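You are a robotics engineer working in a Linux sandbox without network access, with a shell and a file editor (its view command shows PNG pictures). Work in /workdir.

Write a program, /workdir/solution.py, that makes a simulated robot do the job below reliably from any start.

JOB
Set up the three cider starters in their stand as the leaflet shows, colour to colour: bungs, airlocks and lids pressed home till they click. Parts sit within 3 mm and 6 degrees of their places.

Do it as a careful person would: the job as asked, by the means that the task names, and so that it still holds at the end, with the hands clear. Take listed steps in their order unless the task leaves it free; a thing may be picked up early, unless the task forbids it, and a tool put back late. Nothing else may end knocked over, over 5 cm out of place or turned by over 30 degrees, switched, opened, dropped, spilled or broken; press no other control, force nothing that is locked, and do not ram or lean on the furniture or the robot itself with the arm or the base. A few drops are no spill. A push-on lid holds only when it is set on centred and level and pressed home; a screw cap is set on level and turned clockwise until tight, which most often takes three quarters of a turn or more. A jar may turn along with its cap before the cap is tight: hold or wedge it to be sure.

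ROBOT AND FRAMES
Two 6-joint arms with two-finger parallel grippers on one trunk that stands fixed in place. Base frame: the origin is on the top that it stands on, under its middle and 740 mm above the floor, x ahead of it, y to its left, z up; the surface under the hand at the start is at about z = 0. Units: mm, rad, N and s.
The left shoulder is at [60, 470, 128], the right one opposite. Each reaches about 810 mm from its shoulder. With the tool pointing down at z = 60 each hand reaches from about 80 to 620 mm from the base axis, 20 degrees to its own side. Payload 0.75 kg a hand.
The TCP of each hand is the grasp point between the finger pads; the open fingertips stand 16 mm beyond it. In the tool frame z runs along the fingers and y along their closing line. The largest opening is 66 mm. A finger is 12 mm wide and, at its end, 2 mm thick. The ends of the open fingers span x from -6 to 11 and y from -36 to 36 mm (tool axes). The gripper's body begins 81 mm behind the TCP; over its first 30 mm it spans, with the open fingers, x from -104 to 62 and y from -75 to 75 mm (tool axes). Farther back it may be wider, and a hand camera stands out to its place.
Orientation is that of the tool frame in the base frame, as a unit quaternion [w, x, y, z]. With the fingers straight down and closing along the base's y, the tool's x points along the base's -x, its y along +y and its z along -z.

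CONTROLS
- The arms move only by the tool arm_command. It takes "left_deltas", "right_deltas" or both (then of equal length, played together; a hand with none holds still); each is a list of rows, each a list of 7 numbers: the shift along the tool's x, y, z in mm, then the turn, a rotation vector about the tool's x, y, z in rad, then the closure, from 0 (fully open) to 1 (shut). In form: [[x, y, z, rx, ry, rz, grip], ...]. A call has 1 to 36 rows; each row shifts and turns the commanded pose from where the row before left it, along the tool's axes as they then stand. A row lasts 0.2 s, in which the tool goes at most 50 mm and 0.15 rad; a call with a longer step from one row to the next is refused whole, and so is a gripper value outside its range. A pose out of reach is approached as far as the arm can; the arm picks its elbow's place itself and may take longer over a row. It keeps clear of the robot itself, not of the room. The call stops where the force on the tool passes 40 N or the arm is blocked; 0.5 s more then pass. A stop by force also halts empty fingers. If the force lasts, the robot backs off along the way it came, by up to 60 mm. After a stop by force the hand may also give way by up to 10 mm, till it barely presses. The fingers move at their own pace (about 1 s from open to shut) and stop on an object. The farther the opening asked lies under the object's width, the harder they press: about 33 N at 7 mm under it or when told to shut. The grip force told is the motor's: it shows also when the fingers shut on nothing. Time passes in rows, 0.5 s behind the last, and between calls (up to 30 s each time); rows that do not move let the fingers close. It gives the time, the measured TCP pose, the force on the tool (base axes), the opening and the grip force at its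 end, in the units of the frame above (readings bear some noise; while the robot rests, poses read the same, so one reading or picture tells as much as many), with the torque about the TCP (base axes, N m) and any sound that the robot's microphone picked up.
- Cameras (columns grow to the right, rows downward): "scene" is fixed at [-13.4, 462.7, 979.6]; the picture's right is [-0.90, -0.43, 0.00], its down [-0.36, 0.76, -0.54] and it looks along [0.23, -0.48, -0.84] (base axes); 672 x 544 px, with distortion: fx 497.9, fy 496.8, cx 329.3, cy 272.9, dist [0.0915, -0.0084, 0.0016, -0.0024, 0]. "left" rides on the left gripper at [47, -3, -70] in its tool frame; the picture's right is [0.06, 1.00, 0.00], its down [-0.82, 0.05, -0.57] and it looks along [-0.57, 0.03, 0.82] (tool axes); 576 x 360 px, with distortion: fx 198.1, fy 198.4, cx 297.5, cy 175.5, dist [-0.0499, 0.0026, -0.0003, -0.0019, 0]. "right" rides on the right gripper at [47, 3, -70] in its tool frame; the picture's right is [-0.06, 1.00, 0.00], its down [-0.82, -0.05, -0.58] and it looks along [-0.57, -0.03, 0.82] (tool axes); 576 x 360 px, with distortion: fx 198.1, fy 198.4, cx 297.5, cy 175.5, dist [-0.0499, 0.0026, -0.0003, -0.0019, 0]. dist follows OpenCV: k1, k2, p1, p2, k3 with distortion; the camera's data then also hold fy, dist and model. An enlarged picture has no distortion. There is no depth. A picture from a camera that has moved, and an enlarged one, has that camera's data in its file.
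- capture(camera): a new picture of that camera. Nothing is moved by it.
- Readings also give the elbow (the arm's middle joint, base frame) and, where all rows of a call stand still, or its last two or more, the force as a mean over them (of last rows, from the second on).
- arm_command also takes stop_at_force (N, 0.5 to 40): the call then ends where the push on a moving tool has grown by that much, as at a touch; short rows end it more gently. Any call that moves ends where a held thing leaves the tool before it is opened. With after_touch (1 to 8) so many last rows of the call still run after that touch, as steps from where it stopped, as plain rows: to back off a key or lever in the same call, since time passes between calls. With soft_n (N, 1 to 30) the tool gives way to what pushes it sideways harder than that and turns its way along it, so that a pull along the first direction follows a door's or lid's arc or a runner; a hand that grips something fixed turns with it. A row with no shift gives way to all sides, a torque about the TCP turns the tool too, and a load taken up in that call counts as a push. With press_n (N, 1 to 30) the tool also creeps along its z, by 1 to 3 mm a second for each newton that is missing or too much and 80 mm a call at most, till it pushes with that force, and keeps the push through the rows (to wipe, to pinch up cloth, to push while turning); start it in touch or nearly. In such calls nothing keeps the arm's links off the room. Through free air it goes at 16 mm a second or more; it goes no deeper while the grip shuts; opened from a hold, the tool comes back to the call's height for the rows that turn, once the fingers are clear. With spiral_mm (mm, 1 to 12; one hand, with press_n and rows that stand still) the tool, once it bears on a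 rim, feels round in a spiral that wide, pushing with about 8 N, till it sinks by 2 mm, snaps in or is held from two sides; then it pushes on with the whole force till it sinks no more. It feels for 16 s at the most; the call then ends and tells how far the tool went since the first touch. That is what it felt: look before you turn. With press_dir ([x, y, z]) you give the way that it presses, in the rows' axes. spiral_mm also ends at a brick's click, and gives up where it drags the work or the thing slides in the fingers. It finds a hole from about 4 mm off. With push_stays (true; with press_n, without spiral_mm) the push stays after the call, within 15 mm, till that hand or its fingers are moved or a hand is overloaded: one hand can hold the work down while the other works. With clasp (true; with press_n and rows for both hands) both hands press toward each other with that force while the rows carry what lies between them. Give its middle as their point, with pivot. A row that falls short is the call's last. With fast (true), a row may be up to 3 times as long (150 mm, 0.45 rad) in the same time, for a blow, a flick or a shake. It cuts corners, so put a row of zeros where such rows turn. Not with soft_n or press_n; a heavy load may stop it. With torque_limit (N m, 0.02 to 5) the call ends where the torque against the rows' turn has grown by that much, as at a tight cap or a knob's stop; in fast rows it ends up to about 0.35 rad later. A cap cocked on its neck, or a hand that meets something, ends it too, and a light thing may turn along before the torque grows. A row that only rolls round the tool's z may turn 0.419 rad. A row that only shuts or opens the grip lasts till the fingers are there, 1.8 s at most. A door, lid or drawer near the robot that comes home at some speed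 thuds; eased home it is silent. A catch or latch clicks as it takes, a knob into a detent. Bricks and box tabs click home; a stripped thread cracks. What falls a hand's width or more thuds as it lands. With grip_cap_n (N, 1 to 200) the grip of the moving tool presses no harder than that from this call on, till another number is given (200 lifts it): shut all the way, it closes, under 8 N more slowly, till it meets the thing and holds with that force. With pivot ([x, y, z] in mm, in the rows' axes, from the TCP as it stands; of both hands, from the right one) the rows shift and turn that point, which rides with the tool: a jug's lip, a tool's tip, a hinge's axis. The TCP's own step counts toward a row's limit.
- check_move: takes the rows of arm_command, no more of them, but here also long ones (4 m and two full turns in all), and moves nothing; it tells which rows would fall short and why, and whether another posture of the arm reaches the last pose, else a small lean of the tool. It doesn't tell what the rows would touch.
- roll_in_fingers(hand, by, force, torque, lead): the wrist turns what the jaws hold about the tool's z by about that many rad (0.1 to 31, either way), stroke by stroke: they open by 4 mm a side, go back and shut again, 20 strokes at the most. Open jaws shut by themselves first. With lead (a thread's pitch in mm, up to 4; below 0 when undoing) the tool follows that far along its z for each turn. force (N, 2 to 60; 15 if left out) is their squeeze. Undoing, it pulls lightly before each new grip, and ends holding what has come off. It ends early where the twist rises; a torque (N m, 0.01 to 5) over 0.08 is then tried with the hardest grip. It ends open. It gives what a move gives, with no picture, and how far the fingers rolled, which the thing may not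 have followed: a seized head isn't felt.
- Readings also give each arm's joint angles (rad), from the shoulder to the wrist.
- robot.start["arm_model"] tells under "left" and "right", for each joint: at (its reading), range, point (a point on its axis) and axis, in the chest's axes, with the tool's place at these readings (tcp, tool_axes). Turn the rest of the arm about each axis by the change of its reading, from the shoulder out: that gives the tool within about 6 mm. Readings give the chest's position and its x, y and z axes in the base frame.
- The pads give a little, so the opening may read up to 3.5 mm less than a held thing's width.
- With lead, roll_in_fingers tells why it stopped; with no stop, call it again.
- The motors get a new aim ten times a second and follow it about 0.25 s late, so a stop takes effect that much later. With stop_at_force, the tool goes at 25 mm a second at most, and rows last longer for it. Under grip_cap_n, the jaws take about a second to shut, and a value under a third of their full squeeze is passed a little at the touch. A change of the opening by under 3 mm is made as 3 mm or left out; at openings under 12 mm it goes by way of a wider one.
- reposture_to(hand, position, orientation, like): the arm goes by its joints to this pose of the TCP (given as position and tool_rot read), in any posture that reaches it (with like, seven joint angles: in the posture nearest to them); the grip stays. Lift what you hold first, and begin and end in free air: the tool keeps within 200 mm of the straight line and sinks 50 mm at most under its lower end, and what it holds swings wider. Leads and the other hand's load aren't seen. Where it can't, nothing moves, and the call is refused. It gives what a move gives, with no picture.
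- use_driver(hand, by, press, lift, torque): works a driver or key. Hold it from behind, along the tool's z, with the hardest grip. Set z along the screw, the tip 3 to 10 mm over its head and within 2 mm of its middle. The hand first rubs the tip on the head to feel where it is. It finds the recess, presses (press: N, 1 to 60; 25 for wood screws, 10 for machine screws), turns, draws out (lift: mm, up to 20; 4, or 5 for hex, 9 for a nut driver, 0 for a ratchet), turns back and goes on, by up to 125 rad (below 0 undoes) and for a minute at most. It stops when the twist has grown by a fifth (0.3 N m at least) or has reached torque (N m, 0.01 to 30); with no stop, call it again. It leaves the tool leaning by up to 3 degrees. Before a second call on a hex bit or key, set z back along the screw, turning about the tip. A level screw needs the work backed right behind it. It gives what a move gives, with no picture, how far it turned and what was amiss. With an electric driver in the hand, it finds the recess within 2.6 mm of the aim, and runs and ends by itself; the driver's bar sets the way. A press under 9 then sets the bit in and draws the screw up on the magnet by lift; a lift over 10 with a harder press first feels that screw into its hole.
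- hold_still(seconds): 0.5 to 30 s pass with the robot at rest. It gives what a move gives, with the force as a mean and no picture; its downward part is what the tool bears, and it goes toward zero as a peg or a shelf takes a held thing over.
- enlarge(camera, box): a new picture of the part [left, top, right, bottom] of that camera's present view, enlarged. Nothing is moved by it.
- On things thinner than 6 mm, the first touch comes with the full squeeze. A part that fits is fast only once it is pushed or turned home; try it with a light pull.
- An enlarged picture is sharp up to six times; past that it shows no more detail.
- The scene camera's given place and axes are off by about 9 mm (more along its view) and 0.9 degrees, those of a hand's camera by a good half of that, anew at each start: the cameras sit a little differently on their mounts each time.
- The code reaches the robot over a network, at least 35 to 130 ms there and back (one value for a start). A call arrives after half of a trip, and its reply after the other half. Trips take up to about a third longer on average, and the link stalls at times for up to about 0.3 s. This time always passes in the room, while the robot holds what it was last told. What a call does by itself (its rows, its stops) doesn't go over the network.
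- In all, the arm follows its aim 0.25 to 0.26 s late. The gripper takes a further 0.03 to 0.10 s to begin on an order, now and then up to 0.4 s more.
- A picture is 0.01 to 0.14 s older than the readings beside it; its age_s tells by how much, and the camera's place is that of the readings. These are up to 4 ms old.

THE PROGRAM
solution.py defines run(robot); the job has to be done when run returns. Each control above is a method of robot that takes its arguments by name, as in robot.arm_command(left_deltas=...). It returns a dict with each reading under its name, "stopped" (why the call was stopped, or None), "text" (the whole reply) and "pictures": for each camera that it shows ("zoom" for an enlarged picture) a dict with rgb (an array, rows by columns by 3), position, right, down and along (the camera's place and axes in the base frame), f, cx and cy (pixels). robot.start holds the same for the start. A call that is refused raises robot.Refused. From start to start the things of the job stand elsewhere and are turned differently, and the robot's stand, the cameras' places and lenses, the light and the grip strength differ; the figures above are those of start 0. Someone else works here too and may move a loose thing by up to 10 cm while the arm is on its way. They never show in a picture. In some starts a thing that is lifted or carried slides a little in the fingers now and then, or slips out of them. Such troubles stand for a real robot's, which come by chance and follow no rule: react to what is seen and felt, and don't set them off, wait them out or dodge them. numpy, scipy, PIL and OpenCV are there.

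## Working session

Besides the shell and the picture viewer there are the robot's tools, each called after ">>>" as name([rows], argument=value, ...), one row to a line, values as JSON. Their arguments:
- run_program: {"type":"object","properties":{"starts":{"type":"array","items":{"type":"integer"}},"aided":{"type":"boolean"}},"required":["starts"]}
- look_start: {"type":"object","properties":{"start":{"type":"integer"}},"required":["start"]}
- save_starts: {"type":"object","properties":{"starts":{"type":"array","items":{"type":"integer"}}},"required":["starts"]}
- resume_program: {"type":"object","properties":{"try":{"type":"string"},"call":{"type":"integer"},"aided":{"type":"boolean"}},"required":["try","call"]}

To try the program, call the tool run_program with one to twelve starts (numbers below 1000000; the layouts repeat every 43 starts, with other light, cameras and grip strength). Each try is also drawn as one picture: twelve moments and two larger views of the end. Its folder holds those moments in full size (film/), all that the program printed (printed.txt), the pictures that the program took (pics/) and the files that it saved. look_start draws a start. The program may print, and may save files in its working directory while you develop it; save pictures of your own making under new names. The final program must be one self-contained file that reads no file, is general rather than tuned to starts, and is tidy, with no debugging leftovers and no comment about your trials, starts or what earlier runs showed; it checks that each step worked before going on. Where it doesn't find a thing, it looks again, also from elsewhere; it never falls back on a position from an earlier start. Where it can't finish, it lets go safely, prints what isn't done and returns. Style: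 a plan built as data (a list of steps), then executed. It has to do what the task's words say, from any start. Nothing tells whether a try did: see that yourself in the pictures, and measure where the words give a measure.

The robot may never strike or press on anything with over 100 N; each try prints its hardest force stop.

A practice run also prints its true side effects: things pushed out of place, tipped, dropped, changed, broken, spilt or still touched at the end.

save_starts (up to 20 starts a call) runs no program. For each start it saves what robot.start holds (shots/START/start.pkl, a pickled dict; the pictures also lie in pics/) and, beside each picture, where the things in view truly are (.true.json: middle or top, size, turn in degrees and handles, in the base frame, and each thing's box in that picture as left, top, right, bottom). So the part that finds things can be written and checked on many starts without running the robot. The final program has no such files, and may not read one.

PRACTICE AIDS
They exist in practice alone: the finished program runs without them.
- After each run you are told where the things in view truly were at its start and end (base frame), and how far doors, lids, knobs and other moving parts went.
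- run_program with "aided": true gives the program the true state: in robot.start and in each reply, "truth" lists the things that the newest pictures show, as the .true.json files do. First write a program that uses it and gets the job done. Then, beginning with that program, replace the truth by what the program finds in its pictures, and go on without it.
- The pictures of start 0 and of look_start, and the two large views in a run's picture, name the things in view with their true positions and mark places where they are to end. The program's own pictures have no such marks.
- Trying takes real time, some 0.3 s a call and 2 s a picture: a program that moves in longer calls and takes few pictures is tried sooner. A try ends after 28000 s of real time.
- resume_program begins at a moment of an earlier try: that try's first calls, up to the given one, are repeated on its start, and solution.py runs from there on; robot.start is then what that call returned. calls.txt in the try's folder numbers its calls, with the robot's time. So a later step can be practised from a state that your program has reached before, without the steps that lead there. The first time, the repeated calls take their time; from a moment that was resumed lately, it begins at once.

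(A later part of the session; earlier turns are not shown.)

```bash
cd /workdir && cat src/70_world.py
```

```text
# ------------------------------------------------------------------- world

@dataclass(eq=False)
class Thing:
    kind: str
    colour: str = None
    pose: np.ndarray = None   # where it was last seen
    lost: bool = True
    fell: bool = False        # so it may rest in any way
    starter: str = None       # the colour of the starter in which it sits
    doubted: bool = False     # the last look did not find it there
    presses: int = 0
    clicked: bool = False
    home: bool = False

    def __str__(self):
        return self.kind if self.colour in (None, "white") else "%s %s" % (self.colour, self.kind)

    def found(self, pose):
        self.pose, self.lost = pose, False


def resting(kind, pose):
    """The nearest pose in which a thing of this kind rests on the table."""
    degrees, z = min(RESTS[kind], key=lambda rest: abs(rest[0] - np.degrees(tilt(pose))))
    along = axis(pose) if 0 < degrees < 180 else np.cross(pose[:3, 1], Z)
    return frame([pose[0, 3], pose[1, 3], z], rot(np.arctan2(along[1], along[0]) * Z) @ rot(np.radians(degrees) * Y))


def underside(kind, pose):
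    return place(pose, surface(kind))[:, 2].min()


def propped(kind, pose, turn, eye):
    """A resting pose tipped up by a turn, and moved towards the eye until it is clear of the table."""
    pose, sight = pose @ frame(rotation=rot(turn * Y)), eye - origin(pose)
    return nudge(pose, sight / sight[2] * max(-underside(kind, pose), 0))


def apart(a, b):
    """How far two poses are apart, seen from above."""
    return norm((origin(a) - origin(b))[:2])


def finds(views, needed, doubt=(1.5, 0.01)):
    """What the views show of the small parts: for each kind and colour a list of (score, view, fit)."""
    found = {}
    for view in views:
        for score, kind, colour, fit in small_parts(view, doubt):
            if score > needed:
                found.setdefault((kind, colour), []).append((score, view, fit))
    return found


def clusters(found, radius):
    """Groups finds (score, view, fit) by place, the best supported group first."""
    while found:
        spots = np.array([origin(fit.pose)[:2] for _, _, fit in found])
        near = norm(spots[:, None] - spots) < radius
        weights = np.array([score for score, _, _ in found]) ** 6
        members = near[np.argmax(near @ weights)]
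        yield sorted((f for f, member in zip(found, members) if member), key=lambda f: -f[0])
        found = [f for f, member in zip(found, members) if not member]


class World:
    """What is known of the things and the room, and the looking that finds it out."""

    # Hand poses, for the left arm and mirrored for the right one: bearing and distance from the
    # shoulder, height, and the hand's yaw, lean and sideways tip.
    PARK = (0.2, 250, 250, 0, 0, 0)
    SURVEY = [(0.4, 280, 230, -0.6, -0.4, -0.2), (0.3, 250, 290, -1.5, 0.4, -0.2), (0.5, 420, 280, -1.3, 0.4, 0),
              (1.6, 290, 230, -2.1, -0.2, -0.2), (1.1, 440, 280, -1.2, -0.6, -0.2), (0.8, 480, 260, 2.1, -0.5, 0.2),
              (0.8, 410, 280, 1.7, -0.5, -0.1), (0.15, 250, 270, 1.1, 0.3, 0), (0.3, 260, 260, 0.7, -0.3, 0)]
    SCATTER = (0.3, 50, 15, 0.6, 0.15, 0.1)
    WALL_HEIGHT = 290
    FINGER_BOX = (168, 90, 428, 252)
    ON_TABLE = np.r_[100, 100, 0.1, 1e-3, 1e-3, 0.5]

    def __init__(self, robot):
        self.arms = [Arm(robot, name) for name in HANDS]
        self.fixtures = self.stand, self.holder, self.leaflet = [Thing("stand"), Thing("holder"), Thing("leaflet")]
        self.parts = [Thing(kind, "white" if kind == "bell" else colour) for kind in KINDS for colour in COLOURS]
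        self.body = [("mast", frame())] + [("base", frame(arm.chain.shoulder * [1, 1, 0])) for arm in self.arms]
        self.walls = np.array([660.0, 600.0, -560.0])
        self.sightings = []
        self.feet = {}
        self.imagined = []
        self.mishaps = []
        self.random = np.random.default_rng(0)

    def other(self, arm):
        return self.arms[self.arms.index(arm) - 1]

    @staticmethod
    def station(arm, bearing, reach, height, yaw, lean, tip):
        s = -arm.side
        pose = frame(arm.chain.shoulder * [1, 1, 0] + reach * heading(s * bearing) + height * Z,
                     hand_pose(s * (bearing + yaw), lean) @ rot(s * tip * X))
        return arm.joints(pose)

    # The first look round

    def first_survey(self):
        views = []
        for arm in self.arms:
            self.visit(arm, self.PARK)
        for scatter in (0, 0.3):
            for arm in [arm for arm in self.arms if not self.calibrated(arm)]:
                views += self.look_round(arm, self.scattered(scatter))
            self.first_calibration(views)
            if all(self.calibrated(arm) for arm in self.arms):
                break
        self.find_walls(views)
        for thing in self.fixtures:
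            self.find_fixture(views, thing)
        self.find_bottles(views)
        self.find_small_parts(views)

    def scattered(self, scatter):
        return self.SURVEY + scatter * self.random.normal(size=np.shape(self.SURVEY)) * self.SCATTER

    def look_round(self, arm, spots):
        fingers = 0
        for spot in spots:
            self.visit(arm, spot)
            yield arm.look()
            if fingers < 2:
                fingers += self.see_fingers(arm)
        self.visit(arm, self.PARK)

    def calibrated(self, arm):
        agreeing = [s.in_hand for s in self.sightings if s.arm is arm and s.error < 4]
        return any(agreeing) and len(agreeing) >= 12

    def visit(self, arm, spot):
        with suppress(Trouble):
            arm.follow([self.station(arm, *spot)])
        arm.wait()

    def see_fingers(self, arm):
        """Finds the open fingers in the hand's own picture, which tells where its camera sits."""
        view = arm.look(self.FINGER_BOX)
        view.pose = arm.camera_in_hand()
        edges = finger_edges(arm.opening)
        shifts = grid(span(-18, 18, 1.5), span(-18, 18, 1.5), span(-16, 16, 8))
        guess = best_shift([view], edges, None, frame(), shifts, 4)
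        fit = fit_shape([view], edges, None, guess, [5, 5, 8, 0.02, 0.02, 0.03], (12, 8, 5, 3, 2))
        if fit.support > 0.85:
            self.sightings.append(Sighting(view, Landmark(frame(), np.r_[[0.1] * 3, [1e-3] * 3], False), fit, True))
        return fit.support > 0.85

    def first_calibration(self, views):
        """Calibrates the arms on the small parts: first roughly on the coloured ones, then on all."""
        fingers = [s for s in self.sightings if s.in_hand]
        rough, fine = ((8, 0.05), 90, (60, 40, 25, 15, 10, 7, 5, 4, 3)), ((2, 0.015), 15, (6, 4, 3, 3))
        for doubt, radius, limits in (rough, fine):
            self.sightings = list(fingers)
            for (kind, _), found in finds(views, 0.7, doubt).items():
                count = 1 if kind != "bell" else 3 if radius < 50 else 0
                for group in list(clusters(found, radius))[:count]:
                    landmark = Landmark(resting(kind, group[0][2].pose), self.ON_TABLE)
                    self.sightings += [Sighting(view, landmark, fit) for _, view, fit in group]
            calibrate(self.arms, self.sightings, limits)
            for view in views:
                view.pose = view.arm.camera_pose(view.q)

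    def find_walls(self, views):
        table = cv2.blur(top_view(views, ["table"], 0)["table"], (5, 5))
        xs, ys = TABLE
        ahead = np.percentile(table[:, abs(ys) < 560], 75, axis=1) < 0.6
        beside = np.percentile(table[(xs > 200) & (xs < 620)], 60, axis=0) < 0.6
        self.walls = np.array([min(xs[ahead & (xs > 600)], default=xs[-1]),
                               min(ys[beside & (ys > 540)], default=ys[-1]),
                               max(ys[beside & (ys < -540)], default=ys[0])])

    def find_fixture(self, views, thing):
        """Looks for the stand, the holder or the leaflet anywhere in the views."""
        pose = match(views, *PATTERNS[thing.kind])
        if pose is not None:
            thing.found(resting(thing.kind, pose))
            if thing is self.stand:
                spread = [5, 5, 0.1, 1e-3, 1e-3, 0.05]
                self.move_stand(fit_shape(facing(views, thing.pose), OUTLINES["stand"], None, thing.pose, spread).pose)

    def missing(self, kind, colour):
        return next((t for t in self.parts if t.lost and (t.kind, t.colour) == (kind, colour)), None)

    def find_bottles(self, views):
        for _, colour, pose in bottles(views):
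            thing = self.missing("bottle", colour)
            if thing and not self.taken("bottle", pose, 20):
                thing.found(pose)

    def find_small_parts(self, views):
        groups = [(sum(f[0] ** 6 for f in group), key, group)
                  for key, found in finds(views, 0.55).items() for group in clusters(found, 15)]
        for weight, (kind, colour), group in sorted(groups, key=lambda g: -g[0]):
            thing, pose = self.missing(kind, colour), resting(kind, group[0][2].pose)
            if thing and weight > 0.08 and not self.taken(kind, pose):
                fit = fit_shape([f[1] for f in group], OUTLINES[kind], colour, pose, self.ON_TABLE, (3, 2))
                thing.found(resting(kind, fit.pose))

    # Keeping track of things

    def standing(self):
        """The things that have a place and are not in a hand."""
        held = [arm.held for arm in self.arms]
        return [t for t in self.fixtures + self.parts if t.pose is not None and t not in held]

    def taken(self, kind, pose, margin=5):
        """Whether something is known to be where a thing seems to be, other than what it may have pushed away."""
        light = KINDS[1:] if kind == "bottle" else ()
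        others = [t for t in self.standing() if not t.lost and t.kind not in ("leaflet", *light)]
        return any(distance(t.kind, t.pose, origin(pose)) < margin for t in others)

    def pushed_away(self, thing):
        """The loose parts that cannot be where they were, since this thing is there now."""
        return [t for t in self.parts if t is not thing and not t.lost and not t.starter
                and distance(thing.kind, thing.pose, place(t.pose, surface(t.kind))).min() < -4]

    def notice_moves(self, view):
        """Follows the loose small parts that a view shows at new places, and gives them."""
        moved = []
        seen = [(kind, colour, fit) for score, kind, colour, fit in small_parts(view)
                if score > 0.75 and norm(view.local(origin(fit.pose))) < 300]
        for kind, colour, fit in seen:
            gone = [t for t in self.standing() if (t.kind, t.colour) == (kind, colour) and not t.starter and not t.fell
                    and apart(t.pose, fit.pose) < 130 and all(apart(t.pose, other.pose) > 12 for _, _, other in seen)]
            if gone and not self.taken(kind, fit.pose):
                moved.append(min(gone, key=lambda t: apart(t.pose, fit.pose)))
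                moved[-1].found(resting(kind, fit.pose))
        return moved

    def lookouts(self, thing):
        """Where to look for a lost thing from, as (arm, joint readings); those facing its last place come first."""
        found = []
        for arm in self.arms:
            for spot in np.vstack([self.scattered(1) for _ in range(4)]):
                q = self.station(arm, *spot)
                if arm.chain.room(q) > 0.1 and self.clearance(arm, q, 66) > 25:
                    cost = self.random.random() * (1 + 150 * len(self.mishaps))
                    if thing.pose is not None:
                        local = origin(inverse(arm.camera_pose(q)) @ thing.pose)
                        cost += norm(local) + 500 * norm(unit(local) - unit(np.array([0, -0.35, 1])))
                    found.append((cost, arm, q))
        return [f[1:] for f in sorted(found, key=lambda f: f[0])[:12]]

    def suspects(self, view, thing):
        """The pixels that show a lost part's colour and nothing known, the nearest to its last place first."""
        ink = view.ink["juice" if thing.kind == "bottle" else thing.colour].copy()
        for kind, pose in self.obstacles():
            ink[cv2.dilate(np.uint8(view.silhouette(bodies(kind), pose)), np.ones((5, 5))) > 0] = 0
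        back, left, right = self.walls
        found = [(0 if thing.pose is None else apart(thing.pose, frame(spot)), middle)
                 for _, middle, spot, area in patches(view, ink)
                 if 120 < area < 9000 and TABLE[0][0] < spot[0] < back and right < spot[1] < left]
        return [middle for _, middle in sorted(found, key=lambda f: f[0])[:3]]

    def drop(self, arm):
        """Notes that a part has left the hand: into a starter that was waiting for it, or to somewhere unknown."""
        thing, pose, arm.held = arm.held, arm.pose @ arm.in_hand, None
        for colour in COLOURS:
            waiting = thing.colour in (colour, "white") and len(self.starter(colour)) == KINDS.index(thing.kind)
            if waiting and apart(pose, self.seat(thing.kind, colour)) < 12:
                thing.starter, thing.pose, thing.doubted = colour, self.seat(thing.kind, colour), True
        if not thing.starter:
            thing.pose, thing.lost, thing.fell = resting(thing.kind, pose), True, True

    # The starters

    def move_stand(self, pose):
        self.stand.found(pose)
        for colour, x in SOCKETS.items():
            self.move_starter(colour, place(pose, np.array([[x, 4, -16]]))[0])

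    def move_starter(self, colour, foot):
        self.feet[colour] = foot
        for thing in self.starter(colour):
            thing.pose = self.seat(thing.kind, colour)

    def starter(self, colour):
        """The parts that sit in one socket, from the bottom up."""
        return [thing for thing in self.parts if thing.starter == colour]

    def seat(self, kind, colour):
        return frame(self.feet[colour] + FITTINGS[kind].height * Z)

    def goal(self, kind, colour):
        return nudge(self.seat(kind, colour), FITTINGS[kind].let_go * Z)

    @contextmanager
    def imagine(self, kind, colours):
        """For a while, takes the earlier steps as done, and this one for these colours."""
        self.imagined = [(k, self.seat(k, colour)) for k in KINDS[:KINDS.index(kind) + 1]
                         for colour in (colours if k == kind else COLOURS)]
        yield
        self.imagined = []

    # Clearance

    def obstacles(self, ignore=()):
        found = self.imagined + self.body
        for thing in self.standing():
            if thing is self.leaflet:
                found += [("leaflet", thing.pose @ frame(rotation=rot(LEAFLET_LEAN * Y))),
                          ("prop", thing.pose @ frame(85 * X))]
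            elif thing is self.stand and thing.lost:
                found.append(("lost stand", thing.pose))
            elif not thing.lost and thing not in ignore:
                found.append((thing.kind, thing.pose))
        return found

    def room_for(self, points, radii, ignore=()):
        """The least distance of each set of balls from the walls and the things, up to 60 mm."""
        x, y, z = np.moveaxis(points, -1, 0)
        low_walls = np.maximum(np.minimum(self.walls[0] - x, y - self.walls[2]), z - self.WALL_HEIGHT)
        room = np.minimum(np.minimum(low_walls, self.walls[1] - y) + 10, 60.0 + radii)
        for kind, pose in self.obstacles(ignore):
            size = max(norm(np.array(size)) + abs(height) for size, height in SOLIDS[kind])
            near = (abs(x - pose[0, 3]) < size + 70) & (abs(y - pose[1, 3]) < size + 70) & (z < pose[2, 3] + size + 70)
            room[near] = np.minimum(room[near], distance(kind, pose, points[near]))
        return (room - radii).min(-1)

    def clearance(self, arm, q, opening, ignore=()):
        """How clear of the table and the things an arm is at the joint readings q."""
        points, radii = arm_balls(arm, q, opening)
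        height = (points[..., 2] - radii).min(-1)
        return np.minimum.reduce([self.room_for(points, radii, ignore), 3.5 * height, height + 5])

    def body_room(self, arm, q, opening):
        """How clear of the robot's own body an arm is by its uncalibrated readings, which the robot goes by."""
        points, radii = arm_balls(arm, q, opening, 0 * arm.errors)
        return np.min([(distance(kind, pose, points) - radii).min(-1) for kind, pose in self.body], 0)

    def travel_room(self, arm, q):
        """How clear an arm and its load are, also of the other arm; below zero where a bottle would tip."""
        room = self.clearance(arm, q, arm.opening)
        other = self.other(arm)
        (points, radii), (far, sizes) = ((p[..., -len(HAND_BALLS) - 7::2, :], r[-len(HAND_BALLS) - 7::2])
                                         for p, r in (arm_balls(arm, q, 0), arm_balls(other, other.q, 0)))
        room = np.minimum(room, (norm(points[..., None, :] - far) - radii[:, None] - sizes).min((-1, -2)) - 60)
        if arm.held:
            pose = arm.true_pose(q) @ arm.in_hand
            points = place(pose, surface(arm.held.kind))
            room = np.minimum.reduce([room, self.room_for(points, 0), points[..., 2].min(-1)])
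            if arm.held.kind == "bottle":
                room[tilt(pose) > max(0.25, 1.2 * tilt(arm.pose @ arm.in_hand))] = -100
        return room

    def misgivings(self, arm, q):
        """A cost for joint readings near those of a try that went wrong."""
        return sum(2 * ramp(-abs(q - at).max(-1), -0.6, -0.2) for who, at in self.mishaps if who is arm)
```

```bash
cd /workdir && cat src/40_arm.py src/80_plan.py
```

```text
# -------------------------------------------------------------------- arms

class Arm:
    """One arm: its readings, its calibration and its moves.  `pose` is where the hand truly is."""

    # Expected size of the errors that calibration finds: the arm's base (shift, turn), five joint
    # offsets, four joints' sag, two link lengths and the camera's mount (shift, turn).
    ERROR_SPREAD = np.r_[[6, 6, 3], np.radians([0.4, 0.4, 1.5]), np.radians([1, 1, 3, 3, 3]),
                         np.radians([0.15] * 4), [0.7, 0.7], [6, 6, 6], np.radians([0.7] * 3)]
    STIFFNESS = np.array([43, 265, 227, 10.4, 37, 10.4]) * 1000
    PUSHES = (0, 3.5, 7, 10.5, 14, 17.5, 21, 25, 30, 36)
    MAX_ROWS = 36

    def __init__(self, robot, name):
        self.robot, self.name = robot, name
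        self.side = 1 if name == "left" else -1
        self.chain = Chain(robot.start["arm_model"][name], np.array(robot.start["chest position"]))
        self.errors = np.zeros(len(self.ERROR_SPREAD))
        self.closure = 0.0
        self.grip, self.held, self.in_hand = None, None, None
        self.astray = False    # the held part sits far from its place in the grip, or it is not known how
        self.clicked = False
        self.lead = np.zeros(6)
        self.take(robot.start)
        self.wide = View(robot.start["pictures"][name])
        self.mount = inverse(self.pose) @ self.wide.pose

    def take(self, reply):
        """Keeps the readings of a reply."""
        w, x, y, z = reply[self.name + "_tool_rot"]
        reading = frame(reply[self.name + "_position"], Rotation.from_quat([x, y, z, w]).as_matrix())
        q = self.chain.angles(reply[self.name + "_joint angles"])
        for _ in range(2):
            slope = self.chain.jacobian(q) * np.array([10] * 3 + [1500] * 3)[:, None]
            miss = gap(self.chain.pose(q), reading) * np.array([10] * 3 + [1500] * 3)
            q = q + np.linalg.solve(slope.T @ slope + np.eye(6) * 500 ** 2, slope.T @ miss)
        self.q = q
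        self.opening = reply[self.name + "_gripper_width"]

    def true_pose(self, q, errors=None):
        """Where the hand is at these joint readings."""
        e = self.errors if errors is None else errors
        pose, axes, points = self.chain.links(q)
        levers = np.cross(axes, origin(pose)[..., None, :] - points)[..., 1:5, 2] / 300
        slip = np.zeros(np.broadcast_shapes(np.shape(q), e[..., :6].shape))
        slip[..., 1:] += e[..., 6:11]
        slip[..., 1:5] += e[..., 11:15] * levers
        pose, _, points = self.chain.links(q + slip)
        stretch = (unit(np.diff(points[..., 1:4, :], axis=-2)) * e[..., 15:17, None]).sum(-2)
        tilt = frame(self.chain.shoulder + e[..., :3], rot(e[..., 3:6]))
        return tilt @ frame(stretch - self.chain.shoulder) @ pose

    def camera_in_hand(self, errors=None):
        e = self.errors if errors is None else errors
        return frame(origin(self.mount) + e[..., 17:20], rot(e[..., 20:23]) @ self.mount[:3, :3])

    def camera_pose(self, q, errors=None):
        return self.true_pose(q, errors) @ self.camera_in_hand(errors)

    @property
    def pose(self):
        return self.true_pose(self.q)

    def joints(self, pose, flipped=False):
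        """The joint readings at which the hand truly has these poses; NaN where out of reach."""
        e = self.errors
        base = frame(self.chain.shoulder + e[:3], rot(e[3:6])) @ frame(-self.chain.shoulder)
        return self.chain.solve(inverse(base) @ pose, flipped) - np.r_[0, e[6:11]]

    def exact_joints(self, pose, near):
        """The joint readings for one pose, in the posture of the readings `near`."""
        q = np.array(near)
        weights = np.array([1] * 3 + [150] * 3)
        for _ in range(6):
            slope = self.chain.jacobian(q) * weights[:, None]
            miss = gap(self.true_pose(q), pose) * weights
            q = q + np.clip(np.linalg.solve(slope.T @ slope + np.eye(6) * 25, slope.T @ miss), -0.3, 0.3)
        return q

    def call(self, control, **arguments):
        try:
            return getattr(self.robot, control)(**arguments)
        except self.robot.Refused as refusal:
            raise Trouble(refusal) from None

    def command(self, rows, **options):
        reply = self.call("arm_command", **{self.name + "_deltas": np.asarray(rows, float).tolist()}, **options)
        self.take(reply)
        self.clicked |= any(sound in str(reply.get("heard")) for sound in ("snap", "click"))
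        return reply

    def softness(self, q):
        """How far each joint sags, and how far it trails its command before it moves."""
        reach = norm((origin(self.chain.pose(q)) - self.chain.shoulder)[..., :2])[..., None] / 1000
        shoulder = np.eye(6)[1] * reach
        return ([0, 0, 7, 0, 0, 0] + 39 * shoulder) / 1000, ([3, 7, 5, 1.5, 2, 2] + 22 * shoulder) / 1000

    def give(self, q):
        """How far the hand gives way to each newton of a vertical push."""
        slope = self.chain.jacobian(q)
        return norm((slope[..., :3, :] * slope[..., 2:3, :] / self.STIFFNESS).sum(-1))

    def steps(self, path):
        """The shifts and turns, along the tool's axes, that lead from one set of joint angles to the next."""
        poses = self.chain.pose(path)
        steps = inverse(poses[:-1]) @ poses[1:]
        return np.c_[origin(steps), rotvec(steps[:, :3, :3])]

    def strides(self, path):
        """How many rows each of those steps takes at the top speed."""
        steps = self.steps(path)
        return np.maximum(norm(steps[:, :3]) / 32, norm(steps[:, 3:]) / 0.1)

    def follow(self, goals, pace=1.0, push=None):
        """Turns the joints evenly to each goal in turn; `pace` is the share of the top speed.

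        The command leads each joint by its stiction and, in touch with something, by what a downward `push` takes."""
        start, (sag, stiction) = self.q, self.softness(self.q)
        lead = np.clip(self.lead, -stiction, stiction)
        load, wanted = self.lead - lead, -(push or 0) * self.chain.jacobian(start)[2] / self.STIFFNESS
        aims = [start + self.lead - sag]
        for goal in goals:
            lead = np.where(abs(goal - start) > 0.0008, np.sign(goal - start) * self.softness(goal)[1], lead)
            ends = [q + lead + extra - self.softness(q)[0] for q, extra in ((start, load), (goal, wanted))]
            count = max(12 * self.strides(np.linspace(*ends, 13)).max(), abs(goal - start).max() / 0.13)
            first, *others = np.linspace(*ends, int(count / pace) + 2)[1:]
            aims += [*np.linspace(aims[-1], first, int(self.strides([aims[-1], first])[0] / 1.3) + 2)[1:], *others]
            start, load = goal, wanted
        rows = np.c_[self.steps(aims), np.full(len(aims) - 1, self.closure)]
        for part in np.array_split(rows, -(-len(rows) // self.MAX_ROWS)):
            reply = self.command(part)
            if reply["stopped"] or any("out of reach" in key for key in reply):
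                self.lead = np.zeros(6)
                raise Trouble((reply["stopped"] or "the %s arm cannot get there" % self.name).split(";")[0])
        self.lead = lead if push is None else start + lead + load - self.q

    def carry(self, goals):
        """Passes through joint waypoints, gently with a load, and comes to rest."""
        if len(goals):
            self.follow(goals, 0.6 if self.held else 1.0)
            self.wait()

    def go(self, poses, pace=0.3, push=None):
        """Moves the hand through poses nearby."""
        self.follow([self.exact_joints(pose, self.q) for pose in poses], pace, push)

    def glide(self, pose, pace=0.5):
        """Moves the hand along a straight line."""
        way = gap(self.pose, pose)
        if norm(way[3:]) > 0.6:
            raise Trouble("the %s hand would have to turn too far" % self.name)
        shares = np.linspace(0, 1, int(norm(way[:3]) / 40) + 2)[1:, None]
        self.go(nudge(self.pose, way[:3] * shares, way[3:] * shares), pace)

    def descend(self, pose, heights):
        """Comes straight down towards a pose by way of these heights, and makes up for each miss."""
        for height in heights:
            self.glide(nudge(pose, height * Z), 0.4)
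        for most in (20, 8, 8, 8):
            miss = origin(pose) + heights[-1] * Z - origin(self.pose)
            if norm(miss[:2]) < 1.0 and abs(miss[2]) < 1.5:
                break
            if miss[2] < -most:
                raise Trouble("something is in the way of the %s hand" % self.name)
            self.go([nudge(self.pose, 0.8 * miss)])

    def sink(self, pose, step, push=0.0):
        """Goes a step down the vertical through a pose, against whatever is there.  Gives the height left."""
        miss = 0.6 * gap(self.pose, pose)
        self.go([nudge(self.pose, np.r_[miss[:2], -step], miss[3:])], 0.3, push)
        return self.pose[2, 3] - pose[2, 3]

    def lower(self, pose, height, push):
        """Sinks towards a height above a pose until it is there or something bears the hand.  Gives the height left."""
        left = self.pose[2, 3] - pose[2, 3]
        for _ in range(12):
            before, left = left, self.sink(pose, np.clip(left - height, 1, 6), push)
            if left < height + 0.7 or before - left < 0.7:
                break
        return left

    def push_home(self, pose, hardest):
        """Pushes down harder and harder until a click is heard, the push is stopped, or nothing is there."""
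        with suppress(Trouble):
            for push in self.PUSHES:
                left = self.pose[2, 3] - pose[2, 3]
                if not self.clicked and push <= hardest and left > -8:
                    self.sink(pose, np.clip(left, 1, 1 if push else 6), push)

    def rise(self):
        self.glide(nudge(self.pose, HOVER * Z))
        self.wait()

    def relax(self):
        self.follow([self.q], 0.5, 0.0)

    def wait(self, **options):
        self.command([[0] * 6 + [self.closure]], **options)

    def set_opening(self, opening, squeeze=200):
        self.closure = float(np.clip(1 - opening / 66, 0, 1))
        self.wait(grip_cap_n=squeeze)

    def look(self, box=None):
        """A picture from the hand's camera, whole or enlarged."""
        if box is None:
            view = self.wide = View(self.call("capture", camera=self.name)["pictures"][self.name])
        else:
            reply = self.call("enlarge", camera=self.name, box=[int(b) for b in box])
            view = View(reply["pictures"]["zoom"], self.wide.light)
        view.arm, view.q, view.pose = self, self.q, self.camera_pose(self.q)
        return view

    def zoom(self, points, lenient=True):
        """An enlarged picture that holds the given points; the fingers are masked."""
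        wide = self.wide
        pixels = wide.project(place(wide.pose @ inverse(self.camera_pose(self.q)), points))
        half = np.clip((np.ptp(pixels, axis=0) / 2 / wide.size).max() + 0.04, 0.12, 0.5) * wide.size
        middle = np.clip((pixels.min(0) + pixels.max(0)) / 2, half, wide.size - half)
        view = self.look(np.r_[middle - half, middle + half])
        view.lenient = lenient
        view.ink["blocked"][:] = 0
        fingers = np.split(finger_balls(self.opening), 2)
        view.block([Edge(finger[finger[:, 2] > -40, :3]) for finger in fingers], self.pose)
        return view

    def grips(self):
        return -8 < self.opening - self.grip.width < 3

    def hold(self, thing, pose):
        """Notes that a thing is between the fingers, at this pose in the hand."""
        along = axis(pose)
        across = unit(np.cross(Y + X / 1000, along))
        self.held, self.in_hand = thing, frame(origin(pose), np.c_[across, np.cross(along, across), along])

    def aim(self, pose):
        """The hand's pose that brings the held thing to a pose with the least turn."""
        now = self.pose @ self.in_hand
        return frame(origin(pose), rot(swing(axis(now), axis(pose))) @ now[:3, :3]) @ inverse(self.in_hand)


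# ---------------------------------------------------------------- planning

@dataclass
class Grip:
    """How the fingers meet a part."""
    hands: np.ndarray      # the hand's poses in the part's frame, one for each of SPINS
    lean: float            # degrees between the fingers and the part's axis
    cost: float            # of working at a starter with this lean
    width: float           # of the part between the fingers
    opening: float         # of the fingers as they come and go
    squeeze: float         # with none, the fingertips rest on the part's top
    margin: float = 2.5    # the least room between the hand and other things


def grips(leans, width, opening, squeeze, height, depth, lowest=-np.inf, roll=0):
    """A grip for each lean.  The fingers meet the part at `height` along its axis, `depth` beyond the TCP;
    their tips stay above the height `lowest`."""
    found = []
    for lean, cost in leans.items():
        turn = hand_pose(SPINS, np.radians(lean)) @ rot(roll * Z)
        touch = (2.5 + (0 if squeeze else 5) * np.sign(lean)) * X + depth * Z
        poses = frame(height * Z - turn @ touch, turn)
        tips = place(poses, np.array([[-2.3, 0, 16], [7.7, 0, 16]]))[..., 2].min()
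        found.append(Grip(nudge(poses, max(lowest - tips, 0) * Z), lean, cost, width, opening, squeeze))
    return found


SPINS = np.radians(span(0, 345, 15))
UPRIGHT = {12: 0, 0: 0.2, 25: 0.6, -12: 0.8, -25: 2, 38: np.inf}
STEEP = {12: 0, 0: 0.2, 25: 0.3, -12: 0.8, 38: 1, -25: 1.5, 50: 3, 60: 5}
SIDEWAYS = {55: 0, 65: 0.3, 78: 0.8, 90: 1.5, 30: 0, 12: 0} | dict.fromkeys((105, 120, -60, -75, -90, -105, -120), 20)
TURNING = dict.fromkeys((45, -45, 90, -90, 135, -135, 180), np.inf)
GRIPS = {
    "bottle": grips(UPRIGHT, 34, 52, 200, height=57, depth=3, lowest=41),
    "bung": grips(STEEP, 33, 49, 10, height=7, depth=9, lowest=1),
    "airlock": grips(SIDEWAYS, 33.6, 50, 200, height=2, depth=5, lowest=-12),
    "bell": grips(STEEP, 22, 38, 10, height=13, depth=11, lowest=7),
    "lid": grips(STEEP, 41, 57, 10, height=1, depth=11, lowest=-3.3),
}
# For a part that has fallen over and has to be turned on the table first.
TURNS = {
    "bottle": grips(TURNING | {55: np.inf}, 56, 66, 200, height=0, depth=7),
    "bung": grips(TURNING, 33, 49, 10, height=6, depth=9),
    "airlock": grips(TURNING, 33.6, 50, 200, height=10, depth=5),
    "bell": grips(TURNING, 22, 38, 10, height=0, depth=9),
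    "lid": grips(TURNING, 41, 57, 10, height=0, depth=11),
}
# By or near its ends, for a part that lies close beside something else.
ENDS = {
    "bottle": [grip for z in (-45, -25, 12) for grip in grips(TURNING | {65: np.inf}, 56, 66, 200, height=z, depth=9)],
    "airlock": grips({90: np.inf, -90: np.inf}, 46, 60, 12, height=10, depth=24, roll=np.pi / 2),
    "bell": grips({90: np.inf, -90: np.inf}, 34, 46, 10, height=0, depth=8, roll=np.pi / 2),
}
PRESSES = {
    "bung": grips(STEEP, 0, 18, 0, height=13, depth=16, lowest=13),
    "airlock": grips(STEEP, 33.6, 50, 200, height=22, depth=5, lowest=-12),
    "lid": grips(STEEP, 0, 20, 0, height=5.5, depth=16, lowest=5.5),
}
HOVER = 55
RELAY_COST = 2.5


@dataclass
class Way:
    """A way to hold a part at a pose: the hand's pose in the part's frame, and the joint readings above it."""
    cost: float
    arm: Arm
    grip: Grip
    pose: np.ndarray
    hand: np.ndarray
    above: np.ndarray

    def plus(self, cost):
        return replace(self, cost=self.cost + cost)


def arm_ways(world, arm, thing, pose, options):
    """For each of these grips, the best way to hold a thing at a pose; its cost is infinite if there is none."""
    opening = max(grip.opening for grip in options)
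    poses = pose @ np.array([grip.hands for grip in options])
    lowest = place(poses, finger_balls(opening)[:, :3])[..., 2].min(-1)
    poses = np.repeat(nudge(poses, np.clip(2 - lowest, 0, 5)[..., None] * Z)[:, :, None], 2, 2)
    slant = abs(poses[..., 2, 1])
    q, above = both = np.stack([arm.joints(nudge(poses, z * Z), np.array([False, True])) for z in (0, HOVER)])
    room, wrist = arm.chain.room(both).min(0), np.nan_to_num(abs(both[..., 4]).min(0))
    good = (room > 0.07) & (wrist > 0.25) & (np.nan_to_num(abs(q - above)).max(-1) < 0.7)
    good &= (slant < 0.45) & (origin(poses)[..., 2] > 150 * poses[..., 2, 2])
    cost = np.full(room.shape, np.inf)
    if good.any():
        clear = world.clearance(arm, np.linspace(q[good], above[good], 3), opening, [thing]).min(0)
        cost[good] = (np.where(clear > options[0].margin, (np.maximum(8 - clear, 0) / 3) ** 2 - clear / 100, np.inf)
                      + (np.maximum(0.35 - room[good], 0) / 0.2) ** 2 + (np.maximum(0.7 - wrist[good], 0) / 0.4) ** 2
                      + (np.maximum(0.95 - above[good][:, 2], 0) / 0.3) ** 2
                      + abs(q[good]) @ [0, 0, 0, 0.3, 0, 0.1] + 0.3 * (q[good][:, 4] < 0)
                      + 4 * ramp(-world.body_room(arm, q[good], opening), -14, 0)
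                      + 6 * slant[good] + 0.5 * arm.give(q[good]) + world.misgivings(arm, above[good]))
    best = [(k, *np.unravel_index(np.argmin(row), row.shape)) for k, row in enumerate(cost)]
    return [Way(cost[at], arm, options[at[0]], pose, inverse(pose) @ poses[at], above[at]) for at in best]


def ways(world, thing, pose, options, arms=None):
    return [way for arm in arms or world.arms for way in arm_ways(world, arm, thing, pose, options)]


def starter_ways(world, thing, pose, options, arms=None):
    return [way.plus(way.grip.cost) for way in ways(world, thing, pose, options, arms)]


def costs(options):
    return np.array([way.cost for way in options])


def cheapest(options, trouble):
    way = min(options, key=lambda way: way.cost, default=None)
    if way is None or way.cost == np.inf:
        raise Trouble(trouble)
    return way


def grips_for(thing):
    return GRIPS[thing.kind] + (TURNS[thing.kind] if thing.fell else [])


def spare_grips(thing):
    """Sets of grips for a part that lies too close to something else: narrower, by its ends, or just brushing past."""
    narrow = [replace(grip, opening=grip.width + 8) for grip in grips_for(thing)]
    for options in filter(None, (narrow, ENDS.get(thing.kind))):
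        yield options
        yield [replace(grip, opening=grip.width + 5, hands=grip.hands @ frame(-3 * Z), margin=-1.5) for grip in options]


def free_poses(world, thing):
    """Poses on the free table that suit one arm or both: in a part's usual rest, and in others after a fall."""
    spots = grid(span(-20, 600, 20), span(-600, 600, 20), [10])
    size = 65 if thing.kind == "bottle" and thing.fell else 35
    room = world.room_for(spots[:, None] + np.multiply.outer([0, 100], Z), np.array([size, 50]), [thing])
    left, right = (((norm((spots - arm.chain.shoulder)[:, :2]) - 370) / 100) ** 2 for arm in world.arms)
    cramped = np.where(room < 12, np.inf, -np.minimum(room, 30) / 15)
    rests = rest_poses(RESTS[thing.kind][:3 if thing.fell else 1], 6)
    for reach in [left + right] * 6 + [2 * left, 2 * right] * 4:
        k = np.argmin(reach + cramped)
        if cramped[k] < np.inf:
            yield from (nudge(pose, spots[k] * [1, 1, 0]) for pose in rests)
        cramped[norm(spots - spots[k]) < 70] = np.inf


def relays(world, thing, last):
    """Where a part could be put down on its way.  `last` is the cost of each arm and grip at the way's end.

    Gives the poses, the cost of each arm and grip at each pose, and the cost of going on from each."""
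    with world.imagine(thing.kind, COLOURS):
        poses = list(free_poses(world, thing))
        table = np.reshape([costs(ways(world, thing, pose, grips_for(thing))) for pose in poses], (-1, len(last)))
    ends = last
    for _ in range(3):
        onward = RELAY_COST + (table + ends).min(1)
        ends = np.minimum(last, (table + onward[:, None]).min(0, initial=np.inf))
    return poses, table, onward


def plan_pick(world, thing, goal, direct):
    """The best way to pick a part up, so as to take it to its goal directly or by way of the table."""
    picks = ways(world, thing, thing.pose, grips_for(thing))
    if costs(picks).min() == np.inf:
        picks = [way for options in spare_grips(thing) for way in ways(world, thing, thing.pose, options)]
        return cheapest(picks, "no way to get at the %s" % thing)
    last = costs(starter_ways(world, thing, goal, grips_for(thing)))
    rest = last if direct else last + np.inf
    if (costs(picks) + rest).min() > costs(picks).min() + last.min() + RELAY_COST + 1:
        _, table, onward = relays(world, thing, last)
        rest = np.minimum(rest, (table + onward[:, None]).min(0, initial=np.inf))
    return cheapest([way.plus(cost) for way, cost in zip(picks, rest)], "no way to move the %s" % thing)


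def plan_put(world, arm, goal, direct):
    """The best way to put the held part down: at its goal, or on the table on its way there (no goal: anywhere)."""
    thing = arm.held
    held = [replace(arm.grip, hands=frame(rotation=rot(SPINS[:, None] * Z)) @ inverse(arm.in_hand))]
    options = starter_ways(world, thing, goal, held, [arm]) if direct else []
    last = np.zeros(2 * len(grips_for(thing)))
    if goal is not None:
        last = costs(starter_ways(world, thing, goal, grips_for(thing)))
    if costs(options).min(initial=np.inf) > last.min() + RELAY_COST + 1:
        poses, _, onward = relays(world, thing, last)
        with world.imagine(thing.kind, COLOURS):
            for k in np.argsort(onward):
                if onward[k] < costs(options).min(initial=np.inf):
                    options += [way.plus(onward[k]) for way in arm_ways(world, arm, thing, poses[k], held)]
    return cheapest(options, "no way to put the %s down" % thing)


def plan_press(world, thing):
    """The best way to press a part in its starter, or just to look at it there."""
    options = PRESSES.get(thing.kind, GRIPS[thing.kind])
    pose = thing.pose if thing.kind in PRESSES else world.goal(thing.kind, thing.starter)
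    return cheapest(starter_ways(world, thing, pose, options), "no way to get at the %s" % thing)


def plan_order(world, kind):
    """The order of the starters in which no part stands in the way of a later one."""

    @cache
    def cost(colour, before):
        with world.imagine(kind, before):
            return costs(starter_ways(world, None, world.goal(kind, colour), GRIPS[kind])).min(initial=100)

    return min(permutations(COLOURS), key=lambda order: sum(cost(c, frozenset(order[:k])) for k, c in enumerate(order)))


def hemmed_in(world, thing):
    """Whether a part will be hard to get at once the starters have grown."""
    now = costs(ways(world, thing, thing.pose, grips_for(thing))).min(initial=100)
    with world.imagine(thing.kind, COLOURS):
        return costs(ways(world, thing, thing.pose, grips_for(thing))).min() > now + RELAY_COST


def lookout(world, arm, view, points, enough, stride):
    """The way to a place nearby from which the points are seen past the hand's load, unless this view shows enough."""
    shifts = np.r_[[0 * X], grid(stride * span(-3, 3, 1), stride * span(-3, 3, 1), [20])]
    seen = view.sees(view.project(points - shifts[:, None])).mean(1)
    if seen[0] < enough:
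        for shift in shifts[np.argsort(0.06 * norm(shifts) / stride - seen)[:20]]:
            q = arm.joints(nudge(arm.pose, shift), arm.q[4] < 0)
            if arm.chain.room(q) > 0.07 and world.travel_room(arm, q[None])[0] > 18:
                return route(world, arm, q)
    return []


def route(world, arm, goal):
    """Joint waypoints to a goal that keep clear of everything, and keep a bottle upright."""
    ends = np.array([arm.q, goal])
    lifted = [arm.joints(nudge(arm.true_pose(q), z * Z), q[4] < 0) for q in ends for z in (30, 70, 120, 180)]
    mixed = np.linspace(*ends, 100) + world.random.normal(size=(100, 6)) * [0.25, 0.3, 0.3, 0.1, 0.3, 0.3]
    spots = np.linspace(*origin(arm.true_pose(ends)), 240)
    spots += world.random.uniform([-120, -120, 0], [80, 120, 150], (240, 3))
    yaws = rot(world.random.uniform(-np.pi, np.pi, (240, 1)) * Z)
    level = arm.joints(frame(spots, yaws @ arm.pose[:3, :3]), arm.q[4] < 0)
    nodes = np.vstack([ends, lifted, world.station(arm, *world.PARK), mixed, level])
    nodes = nodes[(arm.chain.room(nodes) > 0.05) | (np.arange(len(nodes)) < 2)]
    room = world.travel_room(arm, nodes)
    nodes, room = (v[(room > 15) | (np.arange(len(room)) < 2)] for v in (nodes, room))
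    lengths = norm((nodes[:, None] - nodes) * [2, 2, 2, 0.7, 1, 0.4]) + 0.3
    checked = set()
    for _ in range(600 if room[1] > 0 else 0):
        _, previous = dijkstra(lengths, indices=0, return_predecessors=True)
        if previous[1] < 0:
            break
        way = [1]
        while way[0]:
            way.insert(0, previous[way[0]])
        for a, b in zip(way, way[1:]):
            if (a, b) not in checked:
                path = np.linspace(nodes[a], nodes[b], int(lengths[a, b] * 14) + 3)
                run = np.r_[0, np.cumsum(norm(np.diff(origin(arm.chain.pose(path)), axis=0)))]
                needed = np.minimum(np.minimum(room[a] + 0.1 * run, room[b] + 0.1 * (run[-1] - run)), 22) - 2
                if (world.travel_room(arm, path) < needed).any():
                    lengths[a, b] = lengths[b, a] = np.inf
                    break
                checked.add((a, b))
        else:
            return nodes[way[1:]]
    raise Trouble("no clear way for the %s arm" % arm.name)
```

```bash
cd /workdir && export OMP_NUM_THREADS=1 OPENBLAS_NUM_THREADS=1 && cat dev/fits.py | head -60 && grep -n -i "trouble\|search\|inject\|drop" runs/026_start97/trace.txt | head -60
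```

```text
# usage: fits.py RUN "cond(i,tag)" cols scale [nofit] -> /tmp/m.png ; draws last fit on each picture
import sys; sys.path.insert(0,'/workdir/dev')
from lib import *
ims=[]
for run in sys.argv[1].split(','):
    D=loadlog('/workdir/runs/'+run); L=D['log']
    for i,e in enumerate(L):
        if not e['reply'].get('pictures'): continue
        tag=e['tag']; zoom=e['name']=='enlarge'
        if not eval(sys.argv[2]): continue
        pic=list(e['reply']['pictures'].values())[0]; im=np.array(pic['rgb']).copy()
        if e.get('fits') and len(sys.argv)<6:
            f=max(e['fits'],key=lambda f:f['support']); v=View(pic,f['light']); v.pose=f['pose']
            draw(im,v,[Edge(*x) for x in f['edges']],f['colour'],f['fit'])
        cv2.putText(im,'%s %d %s'%(run[4:],i+1,tag),(4,14),0,0.5,(0,0,255),1)
        ims.append(im)
print(len(ims))
s=float(sys.argv[4]); cols=int(sys.argv[3])
ims=[cv2.resize(i,(int(576*s),int(360*s)),interpolation=cv2.INTER_AREA) for i in ims[:24]]
while len(ims)%cols: ims.append(ims[0]*0)
cv2.imwrite('/tmp/m.png',np.vstack([np.hstack(ims[k:k+cols]) for k in range(0,len(ims),cols)])[...,::-1])
38: 155 t 213 RECOVER injected drop of the red bottle
39: 161 t 220 SEARCH red bottle
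65: 214 t 311 SEARCH red bottle
91: 265 t 396 SEARCH red bottle
117: 315 t 497 SEARCH red bottle
143: 373 t 622 SEARCH red bottle
191: 475 t 807 SEARCH red bottle
196: 483 t 820 SEARCH red airlock
```

```bash
cd /workdir && export OMP_NUM_THREADS=1 OPENBLAS_NUM_THREADS=1 && sed -n 36,66p runs/026_start97/trace.txt | cut -c1-170; sed -n 188,198p runs/026_start97/trace.txt | cut -c1-170; python3 dev/fits.py 026_start97 "160<=i<=212" 4 0.66
```

```text
 144 t 202   see_part red bottle sup 0.78/0.78 moved [ 0.2 -0.2 -0. ] est-true [1.1 0.  0.7] tilt 0/0 true [488. 180.  61.]
 146 t 204     descend 0 miss [ 0.8 -0.2  0.6] [ 0.1  0.1 -0.1]
 155 t 213 RECOVER injected drop of the red bottle
 161 t 220 SEARCH red bottle
 163 t 227   at left [410. 178. 271.] q [-0.76 -0.06  1.63  0.17  0.95  2.74] miss [-1.8  0.1  3.7]
 165 t 227   spot red bottle sup 0.26/0.47 lost
 167 t 232   at left [393. 225. 266.] q [-0.78 -0.08  1.62  0.33  1.21  2.14] miss [-0.1  0.3 -1.5]
 169 t 232   spot red bottle sup 0.45/0.46 lost
 172 t 244   at left [410. 188. 295.] q [-0.75  0.43  0.74  0.16  1.99 -1.51] miss [ 2.  -1.  -2.1]
 174 t 244   spot red bottle sup 0.33/0.46 lost
 176 t 252   at left [448. 113. 247.] q [-0.68  0.18  1.41 -0.23  0.94 -2.87] miss [0.  1.2 3.8]
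 178 t 252   spot red bottle sup 0.21/0.38 lost
 180 t 260   at left [335. 172. 268.] q [-1.08  0.08  1.43  0.53  1.56 -1.57] miss [-1.2 -1.8 -1.1]
 182 t 260   spot red bottle sup 0.42/0.42 lost
 184 t 265   at left [379. 264. 277.] q [-0.67 -0.03  1.46  0.17  1.55 -0.86] miss [0.8 0.4 0.4]
 186 t 265   spot red bottle sup 0.36/0.42 lost
 188 t 272   at left [328. 312. 285.] q [-0.37 -0.23  1.66 -0.27  1.59  1.03] miss [0.6 1.1 1.2]
 190 t 272   spot red bottle sup 0.36/0.46 lost
 192 t 279   at left [354. 260. 277.] q [-0.88  0.07  1.4   0.48  1.79  1.77] miss [-1.1 -1.5 -4.2]
 194 t 279   spot red bottle sup 0.37/0.49 lost
 196 t 284   at left [530. 302. 272.] q [-0.55  0.27  1.18  0.53  1.39  1.82] miss [0.  1.4 0.3]
 199 t 284   spot red bottle sup 0.29/0.48 lost
 201 t 291   at left [334. 332. 257.] q [-0.64 -0.34  1.87  0.26  1.37  2.18] miss [-0.7 -0.9  2.2]
 203 t 291   spot red bottle sup 0.28/0.42 lost
 205 t 297   at left [290. 376. 250.] q [-0.19 -0.52  2.03 -0.27  1.41  1.17] miss [1.7 1.7 0.7]
 208 t 297   spot red bottle sup 0.30/0.52 lost
 210 t 307   at left [316. 333. 298.] q [-0.73 -0.33  1.72  0.35  1.59 -1.3 ] miss [-0.  -1.3 -3.8]
 212 t 307   spot red bottle sup 0.39/0.52 lost
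 212 t 307 RECOVER the red bottle is nowhere to be seen
 214 t 311 SEARCH red bottle
 216 t 318   at left [414. 225. 278.] q [-0.86  0.4   0.97  0.61  1.97  1.38] miss [ 0.3 -0.  -2.6]
 469 t 802     sink 6.0 push 2 off [-0.9  0.5  1.1] [ 0.1  0.  -0.2] Fz 13.8 
 470 t 803     sink 4.1 push 2 off [-0.8  0.5  1.1] [ 0.   0.1 -0.2] Fz 17.1 
 475 t 807   see_starter green bottle sup 0.87/0.87 moved [-0.9  0.9  1.1] est-true [ 0.6 -0.2  0.6] tilt 0/0 true [383. 151.  69.]
 475 t 807 SEARCH red bottle
 477 t 812   at left [478. 242. 252.] q [-0.68  0.08  1.53  0.5   1.08  1.84] miss [-1.1  0.   2.4]
 479 t 812   spot red bottle sup 0.31/0.52 lost
 481 t 820   at left [373. 317. 292.] q [-0.37 -0.29  1.74 -0.16  1.28 -0.12] miss [0.6 0.9 2.2]
 483 t 820   spot red bottle sup 0.81/0.84 est-true [ 2.8 -1.1 -0.4] tilt 90/90 true [546.  52.  27.]
 483 t 820 SEARCH red airlock
 486 t 832   at right [350. -66. 227.] q [ 0.95  0.07  1.63 -0.01  0.79 -2.77] miss [-0.   1.  -4.2]
 488 t 832   spot red airlock sup 0.86/0.92 est-true [-0.4 -1.1 -0.3] tilt 91/90 true [552. -82.  17.]
26
```

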